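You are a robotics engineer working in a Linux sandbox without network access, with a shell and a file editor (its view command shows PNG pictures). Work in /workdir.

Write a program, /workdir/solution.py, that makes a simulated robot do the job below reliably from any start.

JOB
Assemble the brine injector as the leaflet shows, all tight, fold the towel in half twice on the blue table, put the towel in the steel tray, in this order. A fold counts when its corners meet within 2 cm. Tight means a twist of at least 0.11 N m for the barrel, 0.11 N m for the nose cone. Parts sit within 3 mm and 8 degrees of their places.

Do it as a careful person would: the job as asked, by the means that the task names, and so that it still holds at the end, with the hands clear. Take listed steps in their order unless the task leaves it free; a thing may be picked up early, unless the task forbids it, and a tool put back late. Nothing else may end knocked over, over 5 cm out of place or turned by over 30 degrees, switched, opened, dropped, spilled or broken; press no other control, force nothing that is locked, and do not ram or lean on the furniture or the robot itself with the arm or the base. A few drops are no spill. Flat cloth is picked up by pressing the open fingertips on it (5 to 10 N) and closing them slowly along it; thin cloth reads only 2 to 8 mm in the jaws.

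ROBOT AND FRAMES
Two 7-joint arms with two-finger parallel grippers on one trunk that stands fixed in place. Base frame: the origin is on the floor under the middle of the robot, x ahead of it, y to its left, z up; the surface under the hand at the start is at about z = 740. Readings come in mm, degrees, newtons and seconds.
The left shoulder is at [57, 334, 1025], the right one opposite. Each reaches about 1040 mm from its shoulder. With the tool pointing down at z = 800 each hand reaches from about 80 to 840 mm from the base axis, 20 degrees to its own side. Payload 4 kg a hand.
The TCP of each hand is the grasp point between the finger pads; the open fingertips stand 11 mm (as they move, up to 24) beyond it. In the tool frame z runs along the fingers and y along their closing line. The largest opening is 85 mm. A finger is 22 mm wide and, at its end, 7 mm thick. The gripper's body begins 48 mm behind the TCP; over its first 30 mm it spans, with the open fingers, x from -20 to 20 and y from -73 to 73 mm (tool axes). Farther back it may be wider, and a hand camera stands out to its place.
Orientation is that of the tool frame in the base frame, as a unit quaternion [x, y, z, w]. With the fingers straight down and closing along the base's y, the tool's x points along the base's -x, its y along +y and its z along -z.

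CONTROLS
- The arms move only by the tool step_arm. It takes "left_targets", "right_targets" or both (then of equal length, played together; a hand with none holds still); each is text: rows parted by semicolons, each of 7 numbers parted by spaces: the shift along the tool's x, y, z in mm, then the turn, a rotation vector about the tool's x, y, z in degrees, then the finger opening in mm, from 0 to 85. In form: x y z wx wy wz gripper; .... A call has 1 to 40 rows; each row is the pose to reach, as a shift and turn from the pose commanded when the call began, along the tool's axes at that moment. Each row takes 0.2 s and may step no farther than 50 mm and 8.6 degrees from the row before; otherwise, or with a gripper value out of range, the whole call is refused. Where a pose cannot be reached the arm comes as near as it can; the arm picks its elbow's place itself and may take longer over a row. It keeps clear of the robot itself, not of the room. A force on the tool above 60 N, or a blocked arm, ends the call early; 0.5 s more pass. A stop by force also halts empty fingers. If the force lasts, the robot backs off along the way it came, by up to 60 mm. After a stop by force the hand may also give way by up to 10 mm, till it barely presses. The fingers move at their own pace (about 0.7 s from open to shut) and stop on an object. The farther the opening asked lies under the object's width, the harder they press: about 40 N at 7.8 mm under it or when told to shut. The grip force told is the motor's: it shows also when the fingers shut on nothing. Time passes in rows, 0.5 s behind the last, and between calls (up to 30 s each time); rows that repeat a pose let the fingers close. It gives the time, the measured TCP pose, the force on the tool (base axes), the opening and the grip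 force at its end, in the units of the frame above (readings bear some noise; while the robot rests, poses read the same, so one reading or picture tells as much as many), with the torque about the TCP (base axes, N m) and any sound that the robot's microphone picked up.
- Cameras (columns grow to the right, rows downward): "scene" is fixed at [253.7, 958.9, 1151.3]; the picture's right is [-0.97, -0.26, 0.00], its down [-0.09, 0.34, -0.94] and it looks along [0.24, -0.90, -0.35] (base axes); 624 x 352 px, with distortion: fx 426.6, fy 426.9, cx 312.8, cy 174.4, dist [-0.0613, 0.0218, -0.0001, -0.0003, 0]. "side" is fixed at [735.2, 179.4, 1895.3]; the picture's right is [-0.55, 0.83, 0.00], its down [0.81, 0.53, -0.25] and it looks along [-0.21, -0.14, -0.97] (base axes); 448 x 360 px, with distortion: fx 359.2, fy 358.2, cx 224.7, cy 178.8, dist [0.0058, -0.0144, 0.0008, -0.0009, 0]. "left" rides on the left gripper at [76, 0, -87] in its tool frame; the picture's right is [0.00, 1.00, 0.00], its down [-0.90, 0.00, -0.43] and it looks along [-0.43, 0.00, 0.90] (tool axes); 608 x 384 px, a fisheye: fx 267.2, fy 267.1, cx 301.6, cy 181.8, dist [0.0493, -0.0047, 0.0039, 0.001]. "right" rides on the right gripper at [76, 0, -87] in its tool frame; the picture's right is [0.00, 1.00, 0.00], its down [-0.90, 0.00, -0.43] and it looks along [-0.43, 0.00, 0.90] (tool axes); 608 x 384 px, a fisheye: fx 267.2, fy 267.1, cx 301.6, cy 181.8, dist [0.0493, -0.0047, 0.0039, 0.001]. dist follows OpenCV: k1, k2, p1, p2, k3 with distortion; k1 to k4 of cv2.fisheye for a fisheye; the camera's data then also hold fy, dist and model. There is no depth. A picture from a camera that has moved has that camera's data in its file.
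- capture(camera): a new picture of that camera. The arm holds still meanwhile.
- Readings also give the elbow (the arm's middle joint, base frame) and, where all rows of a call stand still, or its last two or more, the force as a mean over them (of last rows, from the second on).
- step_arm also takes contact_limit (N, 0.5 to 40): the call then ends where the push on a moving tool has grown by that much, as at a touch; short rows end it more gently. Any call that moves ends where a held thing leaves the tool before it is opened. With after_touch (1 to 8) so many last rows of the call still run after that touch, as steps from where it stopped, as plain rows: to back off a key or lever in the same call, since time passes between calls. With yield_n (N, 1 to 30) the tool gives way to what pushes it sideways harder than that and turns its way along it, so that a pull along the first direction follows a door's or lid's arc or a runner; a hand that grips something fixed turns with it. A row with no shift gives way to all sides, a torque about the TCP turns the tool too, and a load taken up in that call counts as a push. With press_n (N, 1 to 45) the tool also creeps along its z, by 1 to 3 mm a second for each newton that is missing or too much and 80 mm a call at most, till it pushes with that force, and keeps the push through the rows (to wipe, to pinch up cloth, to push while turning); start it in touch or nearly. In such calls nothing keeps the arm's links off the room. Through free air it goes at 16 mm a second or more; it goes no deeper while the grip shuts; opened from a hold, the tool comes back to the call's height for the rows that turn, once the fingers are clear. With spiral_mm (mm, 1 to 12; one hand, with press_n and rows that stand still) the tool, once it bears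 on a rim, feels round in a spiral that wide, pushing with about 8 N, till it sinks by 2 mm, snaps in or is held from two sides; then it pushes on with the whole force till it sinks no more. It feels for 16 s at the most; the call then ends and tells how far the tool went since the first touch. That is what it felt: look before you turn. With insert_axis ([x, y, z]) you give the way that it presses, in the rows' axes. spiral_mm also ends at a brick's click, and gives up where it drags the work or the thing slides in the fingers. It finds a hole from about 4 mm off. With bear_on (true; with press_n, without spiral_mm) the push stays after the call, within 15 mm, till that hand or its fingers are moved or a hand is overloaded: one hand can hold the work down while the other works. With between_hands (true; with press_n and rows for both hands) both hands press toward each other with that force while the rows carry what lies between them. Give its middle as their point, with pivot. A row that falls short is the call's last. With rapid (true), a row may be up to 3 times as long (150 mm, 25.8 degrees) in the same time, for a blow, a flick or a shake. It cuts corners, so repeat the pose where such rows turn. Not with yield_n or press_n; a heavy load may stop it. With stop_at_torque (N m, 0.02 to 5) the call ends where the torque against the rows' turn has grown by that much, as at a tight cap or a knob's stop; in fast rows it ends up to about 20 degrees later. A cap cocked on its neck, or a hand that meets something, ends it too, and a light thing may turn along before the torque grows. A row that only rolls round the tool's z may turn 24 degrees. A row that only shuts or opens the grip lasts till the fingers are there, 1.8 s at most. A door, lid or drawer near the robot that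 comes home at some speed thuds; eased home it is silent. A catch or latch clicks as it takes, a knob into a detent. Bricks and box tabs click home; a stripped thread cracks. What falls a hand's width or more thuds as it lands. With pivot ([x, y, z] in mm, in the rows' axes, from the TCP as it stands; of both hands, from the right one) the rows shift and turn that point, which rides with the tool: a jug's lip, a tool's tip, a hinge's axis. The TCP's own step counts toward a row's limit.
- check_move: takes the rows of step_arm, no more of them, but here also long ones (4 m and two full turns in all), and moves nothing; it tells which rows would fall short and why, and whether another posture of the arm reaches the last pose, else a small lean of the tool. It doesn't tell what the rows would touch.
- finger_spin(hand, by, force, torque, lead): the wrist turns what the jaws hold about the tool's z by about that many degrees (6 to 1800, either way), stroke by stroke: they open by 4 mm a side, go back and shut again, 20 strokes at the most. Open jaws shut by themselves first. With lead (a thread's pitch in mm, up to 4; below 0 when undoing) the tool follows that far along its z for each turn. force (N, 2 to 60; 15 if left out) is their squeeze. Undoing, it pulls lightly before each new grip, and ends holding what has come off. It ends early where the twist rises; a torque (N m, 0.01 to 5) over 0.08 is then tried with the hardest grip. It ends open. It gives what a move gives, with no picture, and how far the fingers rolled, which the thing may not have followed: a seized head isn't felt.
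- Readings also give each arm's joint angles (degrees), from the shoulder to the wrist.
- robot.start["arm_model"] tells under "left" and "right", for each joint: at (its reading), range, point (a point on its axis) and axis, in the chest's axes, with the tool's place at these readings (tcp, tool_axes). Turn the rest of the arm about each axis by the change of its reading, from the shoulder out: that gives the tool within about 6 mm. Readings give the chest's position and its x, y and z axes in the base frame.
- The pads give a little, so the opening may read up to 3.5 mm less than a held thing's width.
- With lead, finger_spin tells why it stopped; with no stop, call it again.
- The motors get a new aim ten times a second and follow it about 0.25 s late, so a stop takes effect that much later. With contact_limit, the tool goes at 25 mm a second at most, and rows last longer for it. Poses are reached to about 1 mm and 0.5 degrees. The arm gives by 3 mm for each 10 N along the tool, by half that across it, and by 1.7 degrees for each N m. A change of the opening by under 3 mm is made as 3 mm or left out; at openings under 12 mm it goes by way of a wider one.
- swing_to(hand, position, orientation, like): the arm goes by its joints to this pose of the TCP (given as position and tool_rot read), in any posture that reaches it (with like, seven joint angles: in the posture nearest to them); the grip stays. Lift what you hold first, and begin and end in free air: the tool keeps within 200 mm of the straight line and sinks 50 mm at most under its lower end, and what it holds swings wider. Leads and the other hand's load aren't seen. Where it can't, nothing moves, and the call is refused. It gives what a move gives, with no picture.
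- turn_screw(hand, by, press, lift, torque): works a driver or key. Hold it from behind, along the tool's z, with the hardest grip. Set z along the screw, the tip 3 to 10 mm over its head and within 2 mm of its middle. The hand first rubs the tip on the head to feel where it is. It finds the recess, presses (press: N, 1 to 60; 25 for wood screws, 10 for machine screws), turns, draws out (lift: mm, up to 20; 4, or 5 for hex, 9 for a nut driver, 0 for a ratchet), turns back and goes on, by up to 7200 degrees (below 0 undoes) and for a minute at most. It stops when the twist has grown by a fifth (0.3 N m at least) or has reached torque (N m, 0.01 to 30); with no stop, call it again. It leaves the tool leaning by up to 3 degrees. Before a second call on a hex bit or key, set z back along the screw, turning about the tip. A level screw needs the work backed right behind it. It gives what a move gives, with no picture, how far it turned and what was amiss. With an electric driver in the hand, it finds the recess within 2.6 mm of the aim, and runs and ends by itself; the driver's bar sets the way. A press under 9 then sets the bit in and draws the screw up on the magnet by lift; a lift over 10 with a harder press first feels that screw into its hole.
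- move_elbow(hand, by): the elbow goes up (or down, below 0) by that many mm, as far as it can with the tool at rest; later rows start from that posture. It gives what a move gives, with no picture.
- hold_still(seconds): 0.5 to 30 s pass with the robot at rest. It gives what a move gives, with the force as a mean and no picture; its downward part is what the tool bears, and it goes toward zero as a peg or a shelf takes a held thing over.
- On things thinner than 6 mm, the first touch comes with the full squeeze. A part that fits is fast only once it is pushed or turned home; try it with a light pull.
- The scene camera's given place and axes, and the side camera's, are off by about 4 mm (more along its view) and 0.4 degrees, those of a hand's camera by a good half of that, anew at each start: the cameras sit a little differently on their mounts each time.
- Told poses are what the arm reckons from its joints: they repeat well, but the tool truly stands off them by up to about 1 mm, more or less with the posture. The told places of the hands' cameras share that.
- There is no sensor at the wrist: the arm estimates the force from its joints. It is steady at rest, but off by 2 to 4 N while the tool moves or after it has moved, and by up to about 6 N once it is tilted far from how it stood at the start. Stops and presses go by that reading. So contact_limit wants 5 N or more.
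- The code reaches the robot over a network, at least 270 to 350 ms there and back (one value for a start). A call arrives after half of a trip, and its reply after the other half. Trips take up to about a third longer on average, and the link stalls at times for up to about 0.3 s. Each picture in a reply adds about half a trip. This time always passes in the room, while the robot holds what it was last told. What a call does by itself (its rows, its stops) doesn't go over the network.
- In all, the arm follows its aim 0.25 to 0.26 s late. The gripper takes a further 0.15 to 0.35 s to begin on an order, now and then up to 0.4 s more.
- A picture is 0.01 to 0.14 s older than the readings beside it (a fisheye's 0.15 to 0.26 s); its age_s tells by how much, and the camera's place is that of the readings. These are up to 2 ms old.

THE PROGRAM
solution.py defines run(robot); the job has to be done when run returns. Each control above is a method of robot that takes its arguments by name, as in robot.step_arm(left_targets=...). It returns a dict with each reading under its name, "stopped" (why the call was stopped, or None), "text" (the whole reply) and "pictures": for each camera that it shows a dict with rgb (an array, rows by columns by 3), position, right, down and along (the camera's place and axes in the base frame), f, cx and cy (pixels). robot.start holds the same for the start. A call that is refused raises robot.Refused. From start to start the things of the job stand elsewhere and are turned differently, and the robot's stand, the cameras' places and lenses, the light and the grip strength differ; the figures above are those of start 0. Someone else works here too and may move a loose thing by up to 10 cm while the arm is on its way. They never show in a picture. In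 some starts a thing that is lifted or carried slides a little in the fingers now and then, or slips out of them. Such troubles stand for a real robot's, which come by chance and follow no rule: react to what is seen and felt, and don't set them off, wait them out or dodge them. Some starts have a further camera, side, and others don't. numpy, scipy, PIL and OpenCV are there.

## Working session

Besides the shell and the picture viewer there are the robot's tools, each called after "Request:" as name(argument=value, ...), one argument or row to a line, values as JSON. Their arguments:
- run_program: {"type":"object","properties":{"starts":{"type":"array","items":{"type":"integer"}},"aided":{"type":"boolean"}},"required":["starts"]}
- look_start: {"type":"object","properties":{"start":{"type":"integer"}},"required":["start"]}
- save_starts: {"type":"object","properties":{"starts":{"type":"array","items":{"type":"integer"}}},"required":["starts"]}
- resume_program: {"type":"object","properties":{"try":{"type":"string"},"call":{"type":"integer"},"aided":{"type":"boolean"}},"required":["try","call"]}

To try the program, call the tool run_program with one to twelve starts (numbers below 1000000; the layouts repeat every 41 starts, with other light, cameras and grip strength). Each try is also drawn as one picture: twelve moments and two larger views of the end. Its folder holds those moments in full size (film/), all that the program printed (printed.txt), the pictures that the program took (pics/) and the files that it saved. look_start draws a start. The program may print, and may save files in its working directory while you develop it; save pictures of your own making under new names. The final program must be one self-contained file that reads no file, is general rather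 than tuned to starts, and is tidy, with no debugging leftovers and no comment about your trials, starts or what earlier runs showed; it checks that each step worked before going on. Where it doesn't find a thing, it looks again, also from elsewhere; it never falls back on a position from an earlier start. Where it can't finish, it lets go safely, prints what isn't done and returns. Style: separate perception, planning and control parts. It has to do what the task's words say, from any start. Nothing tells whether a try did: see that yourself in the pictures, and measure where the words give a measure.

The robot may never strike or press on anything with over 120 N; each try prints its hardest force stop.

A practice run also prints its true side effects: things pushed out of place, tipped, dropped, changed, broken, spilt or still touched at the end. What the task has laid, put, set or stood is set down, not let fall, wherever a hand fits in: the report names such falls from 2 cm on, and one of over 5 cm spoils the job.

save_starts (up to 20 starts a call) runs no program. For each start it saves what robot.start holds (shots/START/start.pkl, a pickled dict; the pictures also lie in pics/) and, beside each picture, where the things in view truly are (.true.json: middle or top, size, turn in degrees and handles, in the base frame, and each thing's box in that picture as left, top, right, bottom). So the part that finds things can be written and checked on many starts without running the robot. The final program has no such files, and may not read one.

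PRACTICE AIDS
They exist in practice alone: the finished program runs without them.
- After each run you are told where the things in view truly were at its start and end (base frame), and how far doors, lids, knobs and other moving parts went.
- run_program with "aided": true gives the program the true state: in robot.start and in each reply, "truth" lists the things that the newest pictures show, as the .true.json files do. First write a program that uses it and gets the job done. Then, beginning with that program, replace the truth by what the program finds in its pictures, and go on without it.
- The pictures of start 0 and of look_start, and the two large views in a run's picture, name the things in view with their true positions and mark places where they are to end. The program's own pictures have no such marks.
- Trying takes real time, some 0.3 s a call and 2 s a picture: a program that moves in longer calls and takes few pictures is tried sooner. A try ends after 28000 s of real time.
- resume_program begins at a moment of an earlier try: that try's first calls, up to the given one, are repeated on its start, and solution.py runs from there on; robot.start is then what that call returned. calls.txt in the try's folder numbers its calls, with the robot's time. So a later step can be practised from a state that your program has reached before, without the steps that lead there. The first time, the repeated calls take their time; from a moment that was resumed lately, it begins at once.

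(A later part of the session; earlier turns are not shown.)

```bash
cd /workdir; cat exp/e8.py exp/e12.py exp/which.py exp/dbg.py
```

```text
def tb(n):
    t = TRUTH[n]; return 'truth %s t%d y%d z%s' % (t['centre'], t['tilt'], t['yaw'], t['foot_top_z'])
def tw():
    t = TRUTH['towel']; c = np.array(t['own_corners'])
    return 'own %s open %s top %s' % ((c - [0, 0, 740]).astype(int).tolist(), t['lies_open'], t['top_z'] - 740), 'gaps', sorted(int(norm(a - b)) for a, b in itertools.combinations(c, 2)), {k: v for k, v in t.items() if k not in ('name', 'centre', 'corners', 'own_corners', 'lies_open', 'top_z', 'box')} or ''
def safe(f, *a):
    try: return f(*a)
    except Exception as e: return '-'
def wrap_method(owner, name, before=None, after=None):
    old = owner[name] if isinstance(owner, dict) else getattr(owner, name)
    def new(*a, **k):
        try: before and before(*a, **k)
        except Exception: log('SPYERR', traceback.format_exc())
        t0 = time.process_time()
        r = old(*a, **k); CPU[0] = time.process_time() - t0
        try: after and after(r, *a, **k)
        except Exception: log('SPYERR', traceback.format_exc())
        return r
    if isinstance(owner, dict): owner[name] = new
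    else: setattr(owner, name, new)
CPU = [0]
def tag(t): TAG[0] = t
def spy_all(rig):
    G = globals(); now = lambda: 't=%.0f' % rig.reply['t']
    real_print = print
    G['print'] = lambda *a, **k: real_print(*a, **k) if k else (real_print(*a), log('PRINT', *a))
    wrap_method(Scout, 'survey', lambda s: tag('survey'), lambda r, s: [log('SURVEY', now(), n, b.middle, b.axis, safe(tb, n)) for n, b in s.things.items() if n in PART or n == 'stand'])
    wrap_method(G, 'search', None, lambda r, p, *a: log('SEARCH', p.name, r[0] and r[0].middle, '%.2f' % r[1], 'cpu %.1f' % CPU[0], safe(tb, p.name)))
    wrap_method(G, 'find_furniture', None, lambda r, v: log('FURN', [(n, b.pose.p[:2].round().tolist(), round(float(s), 2)) for n, (b, s) in r.items()]))
    wrap_method(G, 'find_tray', None, lambda r, v: log('TRAY', r[0].pose.p, '%.0f %.2f' % (bearing(r[0].pose.R[:, 0]), r[1]), TRUTH.get('tray', {}).get('top')))
    wrap_method(Scout, 'hunt', lambda s, p, spot: (tag(p.name + ' hunt'), log('HUNT', p.name, spot, safe(tb, p.name))))
    wrap_method(Assembly, 'persist', lambda s, p, aim: (tag(p.name + ' look'), log('=====', p.name, aim, now())))
    wrap_method(G, 'plan_step', None, lambda r, *a: log('STEP', 'cpu %.1f' % CPU[0], r and ' '.join(map(str, (r.arm.name, r.part.name, r.kind, r.pick.hold.slant, 'hold', r.pick.hold.tool.p, 'costs', np.array([r.pick.hold.cost, r.pick.cost, r.place.cost]), 'open', r.pick.opening, r.place.opening, 'pick z', r.pick.tool.R[:, 2], 'place z', r.place.tool.R[:, 2])))))
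    scores = []
    wrap_method(G, 'recognise', None, lambda r, *a: scores.append(r[1]))
    wrap_method(G, 'match', None, lambda r, e, b, reaches: len(reaches) == 1 and log('SEEN', e[0].part.name, b.middle, b.axis, 'scores %.2f %.2f' % (scores[-1], r), safe(tb, e[0].part.name)))
    wrap_method(Assembly, 'take', lambda s, step: tag(step.part.name + ' take'), lambda r, s, step: log('TAKEN', 'width %.1f' % step.arm.width))
    wrap_method(Assembly, 'line_up', lambda s, p, place: tag(p.name + ' align'), lambda r, s, p, place: log('MOUTH', r and r.p))
    wrap_method(StandViews, 'held', None, lambda r, s, pose, tool: log('HELD', s.part.name, r.middle, r.axis, 'change', (tool.inverse() @ r.middle) - (tool.inverse() @ (pose @ s.part.shape.middle)), rotvec(tool.R.T @ r.pose.R @ pose.R.T @ tool.R), 'off', s.mouth() - r.pose.p, 'known', [round(getattr(k, 'support', -1), 2) for k in s.known], 'cpu %.1f' % CPU[0], safe(tb, s.part.name)))
    wrap_method(Assembly, 'bring', None, lambda r, s, *a: log('   bottom', (s.hand.pose @ s.hand.load.pose).p - TABLE_Z * Z, 'TOUCH' * bool(r)))
    wrap_method(Assembly, 'insert', lambda s, p, m: tag(p.name + ' insert'), lambda r, s, p, m: log('INSERT', r, (s.hand.pose @ s.hand.load.pose).p - TABLE_Z * Z))
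    wrap_method(Assembly, 'press', None, lambda r, s, c: log('PRESSED', 'clicks', rig.clicks - c, s.hand.load and s.held_pose().p - TABLE_Z * Z))
    wrap_method(Assembly, 'press_down', lambda s, p, *a: (tag(p.name + ' pressdown'), log('PRESS DOWN')))
    wrap_method(Assembly, 'feel_for_way', lambda s, p, m: log('CAUGHT'), lambda r, s, p, m: log('FELT', r and r.p - m.p))
    wrap_method(Scout, 'mind_board', None, lambda r, *a: r or log('BOARD MOVED'))
    wrap_method(Assembly, 'spin', None, lambda r, s, *a: log('SPIN', r, {k: v for k, v in rig.reply.items() if not k.startswith(('left', 'right', 'chest', 'truth', 'text', 'pic'))}))
    wrap_method(Assembly, 'check', lambda s, p, seat: tag(p.name + ' done'))
    wrap_method(StandViews, 'seated', None, lambda r, s, pose: log('SEATED', s.part.name, r[0].pose.p - TABLE_Z * Z, 'rise %.1f' % (r[0].pose.p[2] - pose.p[2]), 'sup %.2f' % r[1], safe(tb, s.part.name)))
    def looked(o, s):
        log('LOOK', now(), 'folds', len(s.folds), 'area %.2f' % (o.area / 101500), 'rect %.0f %.0f %.2f' % o.rectangle()[1:], 'weaves', [(len(w.cells), w.last.astype(int).tolist(), w.hems.round(1).tolist()) for w in o.weaves[:2]], *safe(tw))
    wrap_method(TowelWork, 'inspect', lambda s: tag('inspect%d' % len(s.folds)), looked)
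    def planned(r, *a):
        option, courses = r; tag('pre')
        if courses: log('PLAN', '%.1fs' % CPU[0], 'optcost %.1f' % option.cost, 'fold', np.array(option.folded), 'span %.0f' % (-norm(option.nips[0].point - option.nips[1].point) if option.hang.slack else option.hang.span), 'drop %.0f' % option.hang.drop, 'lean %.0f' % option.lean, 'front %.0f way %.0f' % (bearing(front_of(option.nips)), bearing(option.way)), [(c.arm.name, round(float(c.cost), 1), c.poses[1].p.round().tolist(), round(angle_between(c.poses[1].R[:, 2], -Z))) for c in courses], 'nips', [n.point[:2].round().tolist() for n in option.nips])
    wrap_method(G, 'plan_handling', None, planned)
    def drawn(r, s, courses, stages, step):
        log('DRAW', stages.start, r, [c.arm.width for c in courses])
        if HANG and stages.start == 3 and stages.stop == 5 and courses[0].poses[5].p[2] < 950:
            tag('hang%d' % len(s.folds)); rig.robot.capture(camera='scene'); log('HANG', *safe(tw))
    wrap_method(TowelWork, 'tauten', None, lambda r, s, o, c: log('TAUT', r, '%.0f' % o.hang.span))
    wrap_method(Outline, 'corners', None, lambda r, s: log('CORNERS', [(round(float(t), 2), p[:2].round().tolist()) for t, p, _ in r[:4]]))
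    wrap_method(TowelWork, 'draw', None, drawn)
    wrap_method(Outline, 'likeness_near', None, lambda r, *a: log('LIKE', r))
HANG = False
def begin(robot):
    robot = Spy(robot); rig = robot.rig = Rig(robot); spy_all(rig)
    return rig, Scout(rig)
def guarded(rig, *jobs):
    for job in jobs:
        try: job()
        except Exception: log('FAIL', traceback.format_exc()); print('FAIL', traceback.format_exc().splitlines()[-1]); rig.let_go()
    log('END t=%.0f cpu %.0f' % (rig.reply['t'], time.process_time()))
def towel_only(rig, scout):
    far = scout.overview()
    rig.things['injector'] = Body(Shape(Lathe((22, 70), (22, 240)), Box((-8, -40, 70), (8, 40, 85)), Lathe((8, 12), (8, 52), at=(-52, 0))), rig.things['stand'].pose)
    rig.things.update({n: true_body(n) for n in PART if n in TRUTH})
    rig.things['towel'] = find_towel(far[2:], rig.things) or scout.hunt_towel()
    obstacles = Planner.obstacles; Planner.obstacles = lambda self, *a: obstacles(self, *a, *(n for n in PART if n != 'plunger'))
    TowelWork(rig, scout).run()
def assembly_only(rig, scout):
    scout.survey(); Assembly(rig, scout).run()
def run(robot):
    rig, scout = begin(robot)
    guarded(rig, lambda: assembly_only(rig, scout), lambda: TowelWork(rig, scout).run())
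class TimeUp(BaseException): pass
def cap_time(rig, limit):
    old = Rig.call
    def call(self, *a, **k):
        if self.reply['t'] > limit: raise TimeUp()
        return old(self, *a, **k)
    Rig.call = call
# spread sweep, creep of fold 2, carry sweep
VARIANTS = {2: (42, 24, 80), 22: (42, 0, 80), 32: (42, 40, 60), 40: (50, 24, 60), 7: (50, 0, 60), 38: (42, 24, 80), 18: (50, 40, 80), 23: (42, 24, 60)}
def run(robot):
    global HANG
    rig, scout = begin(robot); s = which_start(); log('START', s, time.time())
    try:
        if s in VARIANTS:
            HANG = True; cap_time(rig, 470); v = VARIANTS[s]; log('VARIANT', v)
            SPREAD.sweep, FOLDS[1].creep, CARRY.sweep = v; CARRY.creep = -v[2] / 2
            guarded(rig, lambda: towel_only(rig, scout))
        else:
            cap_time(rig, 880)
            guarded(rig, lambda: assembly_only(rig, scout))
    except TimeUp:
        log('TIMEUP'); print('time up')
TOWELS = {0: [558, -160], 1: [441, -77], 2: [525, -96], 3: [508, -124], 4: [514, -7], 5: [469, -171], 6: [629, -112], 7: [587, 17], 8: [558, -32], 9: [654, -173], 10: [586, -155], 11: [508, -136], 12: [354, -110], 13: [429, -192], 14: [529, -79], 15: [514, -150], 16: [489, -43], 17: [616, -53], 18: [565, -27], 19: [556, 18], 20: [570, -230], 21: [587, 26], 22: [564, -115], 23: [586, -26], 24: [429, -35], 25: [523, -40], 26: [619, -87], 27: [555, -135], 28: [601, -41], 29: [627, -79], 30: [490, -103], 31: [479, -34], 32: [568, -129], 33: [473, -88], 34: [471, -139], 35: [548, -78], 36: [526, -14], 37: [518, 9], 38: [522, -133], 39: [470, -129], 40: [559, -154]}
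def which_start(): return min(TOWELS, key=lambda k: norm(np.array(TOWELS[k]) - TRUTH["towel"]["centre"][:2])) if "towel" in TRUTH else -1


# ---- practice only ----
import pickle, time, traceback
np.set_printoptions(precision=1, suppress=True, linewidth=170)
LOG = open('log.txt', 'w')
TRUTH = {}
COUNT = [0]
TAG = ['']
PART = {p.name: p for p in PARTS}
def log(*a): print(*a, file=LOG, flush=True)
def take_truth(r):
    for t in r.get('truth') or []:
        TRUTH[{'steel tray': 'tray'}.get(t['name'], t['name'])] = t
class Spy:
    def __init__(self, robot):
        self.robot, self.start, self.Refused = robot, robot.start, robot.Refused
        self.last = robot.start; self.n = 0; self.rig = None
        take_truth(robot.start)
        pickle.dump(robot.start, open('start.pkl', 'wb'))
    def __getattr__(self, name):
        def call(**kw):
            t0 = self.last.get('t', 0)
            try:
                r = getattr(self.robot, name)(**kw)
            except self.robot.Refused as e:
                log('REFUSED', name, {k: v for k, v in kw.items() if 'targets' not in k}, e); raise
            self.n += 1
            take_truth(r)
            if name == 'capture' and kw['camera'] == 'scene': pass
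            elif name == 'capture':
                COUNT[0] += 1
                state = {k: v for k, v in self.last.items() if k not in ('pictures', 'text', 'truth', 'arm_model')}
                extra = {}
                if self.rig:
                    extra = dict(things={k: (b.pose.p, b.pose.R) for k, b in self.rig.things.items()},
                                 mounts={a.name: (a.mount.p, a.mount.R) for a in self.rig.arms},
                                 loads={a.name: a.load and (a.load.pose.p, a.load.pose.R) for a in self.rig.arms},
                                 table=dict(self.rig.table_colours))
                f = 'v%03d_%s_%s.pkl' % (COUNT[0], kw['camera'], TAG[0].replace(' ', '-'))
                pickle.dump({'pic': r['pictures'][kw['camera']], 'state': state, 'truth': r.get('truth'), **extra}, open(f, 'wb'))
                log('  #%d %s' % (self.n, f))
            elif name == 'check_move':
                if 'every row is in reach' not in r['text']: log('  #%d check' % self.n, r['text'][:300])
            elif 'left_position' in r:
                dq = max(np.abs(np.array(r[h + '_joint angles']) - self.last[h + '_joint angles']).max() for h in ('left', 'right'))
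                self.last = r
                hands = [h for h in ('left', 'right') if kw.get('hand') == h or h + '_targets' in kw] or ['left']
                text = [l for l in r['text'].split('\n') if l and not l.startswith(('t:', 'left_', 'right_', 'chest', 'truth')) and 'joints allow a turn' not in l]
                opts = {k: v for k, v in kw.items() if 'targets' not in k and k not in ('hand', 'position', 'orientation', 'like')}
                log('  #%d %s t=%.1f' % (self.n, name, r['t']), *['%s %s F%s w%.1f' % (h[0], np.array(r[h + '_position']), np.array(r[h + '_ft_force']), r[h + '_gripper_width']) for h in hands],
                    opts or '', 'rows %d' % (1 + [v for k, v in kw.items() if 'targets' in k][0].count(';')) if name == 'step_arm' else '', 'q%d' % dq, ' '.join(text)[:400], ('dq %.0f' % np.abs(np.array(r[kw['hand'] + '_joint angles']) - kw['like']).max()) if 'like' in kw else '')
            return r
        return call
def true_body(name):
    t = TRUTH[name]; shape = PART[name].shape
    yaw = t['yaw'] + (90 if name in ('plunger', 'winged cap') else 0)
    R = turn(Z, yaw) @ turn(Y, t['tilt'])
    p = resting(PART[name], t['centre'], R, max(740, t['foot_top_z'][0])); q = Pose(np.array(t['centre']) - R @ shape.middle, R)
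    return PART[name].at(p if abs(p.p[2] - q.p[2]) < 1.1 else q)
```

```bash
cd /workdir; cat src/i_control.py src/m_job.py; cat tmp/tv5.py tmp/ce.py; cat tools/tl.sh tools/lv.sh tools/dry.sh
```

```text
# ---------------------------------------------------------------------------
# Control: moves and pictures
# ---------------------------------------------------------------------------

class Trouble(Exception):
    """A step did not go as planned; it may be tried again."""


class Blocked(Trouble):
    """A move was not begun, for want of a way."""


class Bump(Trouble):
    """An arm met something on its way."""


class Slip(Trouble):
    """What a hand held has left it."""


class Failure(Exception):
    """The job can't go on."""


class Rig:
    """The robot, with its two arms and what is known of the things round it."""

    def __init__(self, robot):
        self.robot, self.reply = robot, robot.start
        self.left, self.right = self.arms = Arm(robot.start, "left"), Arm(robot.start, "right")
        self.things = {"table": TABLE}
        self.planner = Planner(self.arms, self.things)
        self.table_colours, self.clicks = {}, 0
        self.chance = np.random.default_rng(0)

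    def call(self, control, goals=(), **arguments):
        """Use one of the robot's controls. Returns why it was stopped, or None."""
        try:
            self.reply = getattr(self.robot, control)(**arguments)
        except self.robot.Refused as refusal:
            raise Blocked(f"{control} was refused: {refusal}") from None
        self.clicks += bool(re.search("heard:.*(click|snap)", self.reply["text"]))
        for arm in self.arms:
            arm.read(self.reply)
            aim = goals[arm].towards(arm.pose, 0.4) if arm in goals else arm.aim
            arm.aim = arm.pose if self.reply["stopped"] or max(aim.gap(arm.pose)) > 1.2 else aim
        for arm in self.arms:
            if arm.load and (arm.width < 2 or "left the tool" in str(self.reply["stopped"])):
                arm.load = None
                raise Slip(f"the {arm.name} hand lost what it held")
        return self.reply["stopped"]

    def view(self, arm, picture):
        view = View(picture, self.table_colours.get(arm.name))
        self.table_colours.setdefault(arm.name, view.table_colour)
        view.pose = view.pose @ arm.mount
        view.hiding = [Body(hand_shape(a.width), a.pose) for a in self.arms]
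        return view

    def look(self, arm):
        return self.view(arm, self.robot.capture(camera=arm.name)["pictures"][arm.name])

    @contextlib.contextmanager
    def avoiding(self, body):
        """Keep the arms out of a room whose contents are not known yet."""
        self.things["unknown"] = body
        try:
            yield
        finally:
            del self.things["unknown"]

    @staticmethod
    def rows(arm, track):
        steps = [(arm.aim.inverse() @ pose, opening) for pose, opening in track]
        return "; ".join(" ".join(f"{value:.2f}" for value in (*step.p, *rotvec(step.R), opening)) for step, opening in steps)

    def play(self, tracks, **options):
        """Run rows of (pose, opening), given for each arm that moves. Returns why they were stopped, or None."""
        for first in range(0, len(next(iter(tracks.values()))), 40):
            targets, goals = {}, {}
            for arm, track in tracks.items():
                targets[arm.name + "_targets"] = self.rows(arm, track[first:first + 40])
                goals[arm], arm.opening = track[first:first + 40][-1]
            stopped = self.call("step_arm", goals, **targets, **options)
            if stopped:
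                return stopped
        return None

    def in_reach(self, tracks):
        targets = {arm.name + "_targets": self.rows(arm, track[::-math.ceil(len(track) / 40)][::-1]) for arm, track in tracks.items()}
        try:
            text = self.robot.check_move(**targets)["text"]
        except self.robot.Refused:
            return False
        return "every row is in reach" in text and "fall short" not in text

    def glide(self, ways, openings):
        """Run each arm through its rows of (pose, joints), if they are in reach; tells whether it was done."""
        tracks = {arm: [(pose, openings.get(arm, arm.opening) if i > len(way) - 4 else arm.opening)
                        for i, (pose, _) in enumerate(way + way[-1:])] for arm, way in ways.items()}
        if not self.in_reach(tracks):
            return False
        stopped = self.play(tracks)
        if stopped:
            raise Bump(f"an arm was stopped on its way: {stopped}")
        return all(max(arm.pose.gap(way[-1][0])) < 5 for arm, way in ways.items())

    def follow(self, paths, step=35.0, rest=1, **options):
        """Move each arm on straight lines through the poses of its path, all in the same time."""
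        paths = {arm: [arm.aim, *path] for arm, path in paths.items()}
        counts = paces(paths.values(), step, 7.5)
        return self.play({arm: [(pose, arm.opening) for pose in through(path, counts) + path[-1:] * rest]
                          for arm, path in paths.items()}, **options)

    def line(self, arm, *path, **options):
        return self.follow({arm: path}, **options)

    def feel(self, arm, goal, step=1.5, limit=6.0):
        """Move slowly towards the goal; tells whether something was touched on the way."""
        return bool(self.line(arm, goal, step=step, rest=0, contact_limit=limit)) or norm(goal.p - arm.pose.p) > 2.5

    def creep(self, arm, goal, slow=8.0):
        """The same over a longer way, only the last of it slowly."""
        return self.feel(arm, goal.shifted(slow * unit(arm.pose.p - goal.p)), 5, 8) or self.feel(arm, goal)

    def set_opening(self, arm, opening, pace=85.0):
        count = max(1, math.ceil(abs(opening - arm.width) / pace))
        self.play({arm: [(arm.aim, value) for value in np.linspace(min(arm.width, 85), opening, count + 1)[1:]]})

    def travel(self, arm, goal, opening):
        """Go through free air to a (pose, joints), round whatever is known to stand in the way; tells whether it was done."""
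        for detour in (0, 0, 1, 2.5):
            stops, before = self.planner.route(arm, *goal, detour), arm.pose
            if stops is None:
                return False
            rows = self.planner.rows_for(arm, stops)
            if rows and self.glide({arm: rows}, {arm: opening}):
                return True
            if arm.pose is before and self.swing(arm, stops):
                if abs(opening - arm.opening) > 2:
                    self.set_opening(arm, opening)
                return True
        return False

    def swing(self, arm, stops):
        """Go by the joints through these stops; tells whether the robot took them all."""
        for pose, joints in stops:
            try:
                if max(arm.pose.gap(pose)) > 0.3 and self.call(
                        "swing_to", {arm: pose}, hand=arm.name, position=pose.p.tolist(), like=joints.tolist(),
                        orientation=Rotation.from_matrix(pose.R).as_quat().tolist()):
                    raise Bump(f"the {arm.name} arm was stopped on its way: {self.reply['stopped']}")
            except Blocked:
                return False
        return True

    def travel_both(self, goals, openings):
        """Take both arms to their (pose, joints), at once or in an order that leaves each a way; tells whether it was done."""
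        rows = self.planner.rows_for_both(goals)
        if rows and self.glide(rows, openings):
            return True

        def leeway(arm):
            return apart(arm.bulk(*zip(goals[arm]), 85), self.other(arm).claimed()[None])[0]

        for first, second in itertools.permutations(sorted(self.arms, key=leeway, reverse=True)):
            with first.imagined(*goals[first]):
                possible = self.planner.route(second, *goals[second])
            if possible and all(self.travel(arm, goals[arm], openings.get(arm, arm.opening)) for arm in (first, second)):
                return True
        return False

    def other(self, arm):
        return self.right if arm is self.left else self.left

    def choices(self, arm, poses, costs=0.0):
        """The cheapest few of these poses as (pose, joints), wherever the other arm is now."""
        return Planner([arm], self.things).choices(arm, poses, costs)

    def lead(self, arm, goals, opening, places, ahead=(), stay=False):
        """Take an arm to the first of these (pose, joints) that it gets to, and the other to one of its places.

        The places, poses with their costs, keep clear of the stops ahead too. With stay it moves only if it has to."""
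        other = self.other(arm)
        for goal in goals:
            with arm.imagined(*goal, ahead):
                free = stay and apart(arm.claimed()[None], other.claimed()[None])[0] > 25
            if free and self.travel(arm, goal, opening):
                return
            with arm.imagined(*goal, ahead):
                spots = self.planner.choices(other, *places, 25)
            if any(self.travel_both({arm: goal, other: spot}, {arm: opening}) for spot in spots):
                return
        raise Blocked(f"the {arm.name} arm has no way to where it is needed")

    def aside(self, arm, spot):
        """Places for an idle arm, out of the way to a spot and out of its picture."""
        side, yaw = arm.kinematics.outward, bearing(-arm.pose.R[:, 0] + arm.pose.R[:, 2])
        places = lattice((-90, -170, -260), (350, 420, 500), (1060, 1110), range(-90, 91, 30))
        x, y = np.clip(spot[0], 420, 560), side * np.clip(side * spot[1], -330, 200)
        poses = [Pose(vec(x + dx, y + side * dy, z), down(yaw + dyaw)) for dx, dy, z, dyaw in places]
        return poses, np.abs(places - places[3]).sum(1) / 150

    def let_go(self):
        """Lower whatever is still held till it bears on something, open the fingers and raise them."""
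        for arm in self.arms:
            with contextlib.suppress(Trouble):
                if arm.opening == 0 and arm.width > 0.9:
                    self.feel(arm, arm.pose.shifted((TABLE_Z + 25 - arm.pose.p[2]) * Z), 4)
                    arm.load = None
                    self.set_opening(arm, min(arm.width + 12, 85), 4)
                if arm.pose.p[2] < TABLE_Z + 280:
                    drawn_back = arm.pose @ Pose(-45 * Z)
                    self.line(arm, drawn_back, drawn_back.shifted(60 * Z), step=5, contact_limit=10)


# ---------------------------------------------------------------------------
# The job
# ---------------------------------------------------------------------------

def run(robot):
    rig = Rig(robot)
    scout = Scout(rig)
    undone = ["assemble the injector", "fold the towel twice and put it in the tray"]
    try:
        scout.survey()
        Assembly(rig, scout).run()
        undone.pop(0)
        TowelWork(rig, scout).run()
        print("The injector is assembled, and the folded towel lies in the tray.")
    except Exception as failure:
        print(f"Not done: {'; '.join(undone)} ({failure}).")
    rig.let_go()
import sys; sys.path.insert(0,'tools')
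from common import *
import re,ast
ims=[]; size=int(os.environ.get('S',390)); cols=int(os.environ.get('C',4)); half=int(os.environ.get('H',215))
for a in sys.argv[1:]:
    run,s,n=a.split(':'); looks=[]; last=None
    for l in open('/workdir/runs/%03d_start%s/log.txt'%(int(run),s)):
        m=re.search(r'(v\d+_\w+_inspect\d.pkl)',l)
        if m: last=m[1]
        if l.startswith('LOOK'): looks.append([last,[],'',re.search(r't=\d+',l)[0]])
        if l.startswith('PLAN'): looks[-1][1]=ast.literal_eval(l.split('nips ')[1].strip()); looks[-1][2]=re.search(r'way \S+',l)[0]
        if l.startswith('DRAW 2'): looks[-1][2]+=l.strip()[6:]
    for f,nips,txt,tt in (looks if n=='*' else [looks[int(i)] for i in n.split(',')]):
        v=loadv('/workdir/runs/%03d_start%s/'%(int(run),s)+f); t=v.truth['towel']; c=np.array(t['centre']); k=size/(2*half)
        im=np.ascontiguousarray(gam(rectify(v,vec(c[0]+half,c[1]+half,742),-Y,-X,2*half,2*half,k),0.9)[:size,:size,::-1])
        q=lambda p:(int((c[1]+half-p[1])*k),int((c[0]+half-p[0])*k))
        for i,p in enumerate(t['own_corners']):
            pp=v.on_level(v.project(np.array(p,float)),742); cv2.circle(im,q(pp),4,(0,0,0),1); cv2.putText(im,'%s%d'%('ABCD'[i],p[2]-740),(q(pp)[0]+5,q(pp)[1]-4),0,0.45,(0,0,0))
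        for p,col in zip(nips,((0,160,0),(255,0,0))): cv2.circle(im,q(p),int(21*k),col,2); cv2.circle(im,q(p),2,col,-1)
        ims.append(label(label(im,'%s:%s %s'%(run,s,tt)),txt,size-5))
sheet(ims,cols)
import sys,re,ast,numpy as np
def rot(w): c,s=np.cos(np.radians(w)),np.sin(np.radians(w)); return np.array([[c,s,0],[-s,c,0],[0,0,1]])
for a in sys.argv[1:]:
    run,s=a.split(':'); plan=None; before=None
    for l in open(f'runs/{int(run):03d}_start{s}/log.txt'):
        if l.startswith('PLAN'):
            m=re.search(r'fold \[(.*?)\] span (\S+) drop (\S+).*? front (\S+) way (\S+) (\[\(.*\)\])',l); plan=(m[1],float(m[2]),float(m[3]),float(m[4]),float(m[5]),np.array([x[2][:2] for x in ast.literal_eval(m[6])])); hang=None; pit=[(x[0][0],x[3]) for x in ast.literal_eval(m[6])]
        m=re.search(r'own (\[\[.*?\]\])',l)
        if m:
            c=np.array(ast.literal_eval(m[1]),float)
            if l.startswith('HANG'): hang=c; continue
            if plan and (plan[0] or plan[2]<100) :
                n=np.append(plan[5].mean(0),0); b=(before-n)@rot(plan[3]).T
                order=np.lexsort((b[:,1],b[:,0]>0))
                def f(c,w,mid=True):
                    q=c@rot(w).T; q[:,:2]-=q[:,:2].mean(0)*mid
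                    return ' '.join('(%4d %4d %3d)'%tuple(p) for p in q[order])
                print(a,'fold',plan[0],'span',plan[1],'front',plan[3],'way',plan[4],pit)
                print('   before',' '.join('(%4d %4d %3d)'%tuple(p) for p in b[order])); hang is None or print('   hang  ',f(hang,plan[4])); print('   after ',f(c,plan[4]))
            before=c; plan=None
#!/bin/bash
# tl.sh RUN START... : one line for each handling of the towel
R=$1; shift
for s in "$@"; do echo "== $s"; python - "$R" "$s" <<'PY'
import sys,re
out=''
for l in open(f'/workdir/runs/{sys.argv[1]}_start{sys.argv[2]}/log.txt'):
    l=l.strip()
    if l.startswith('LOOK'):
        print(out); m=re.match(r'LOOK t=(\d+) folds (\d) area (\S+) rect (.*?) weaves \[(.*?)\] own.*open (\S+) top (\S+) gaps (\[.*?\])',l)
        out='t%s f%s a%s r%s %s o%s g%s'%(m[1],m[2],m[3],m[4],re.sub(r'[\[\] ]','',m[5].split('), (')[0]),m[6],m[8].replace(' ','') if m[2]!='0' else '') if m else l[:100]
    elif l.startswith('PLAN'): out+=' | '+re.sub(r"\[\('.*",'',re.sub(r'PLAN \S+ optcost|fold \[\] ','',l)).replace('  ',' ')+'/'.join(x[0]+p for x,p in re.findall(r"\('(\w+)'.*?\], (\d+)\)",l))
    elif l.startswith('DRAW'): a=l.split(' ',3); out+=' '+a[2][0]+a[3].replace(' ','')
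    elif l.startswith('TAUT'): out+=' taut'+l.split()[2]
    elif l.startswith(('PRINT','VARIANT','FAIL')): out+=' ## '+l[:80]
print(out)
PY
done
#!/bin/bash
# lv.sh run start [from-regex] [to-regex]: compact log
f=$(printf 'runs/%03d_start%d/log.txt' $1 $2)
sed -n "/${3:-.}/,/${4:-ZZZZ}/p" /workdir/$f | sed -E "s/(left|right) joints allow a turn about the tool's z of: \[[^]]*\]//g; s/: the force on the tool changed by as much as was asked; the commanded pose now lies on the row's line, as far along as the tool got/ TOUCH/; s/step_arm //; s/\{'contact_limit': ([0-9.]+)\}/cl\1/; s/ +/ /g"
#!/bin/bash
# dry.sh EXTRA STARTS... : dry run on the kinematic stand-in
cd /workdir; X=$1; shift; [ "$X" = - ] && X=
tools/build.sh exp/e8.py exp/which.py tmp/fk3.py $X >/dev/null; cp solution.py tmp/sol_fake.py
SOL=/workdir/tmp/sol_fake.py tools/par.sh tools/fake.py "$@" 2>&1 | grep -v "^At the\|^FAIL\|^The " | cut -c1-400
```

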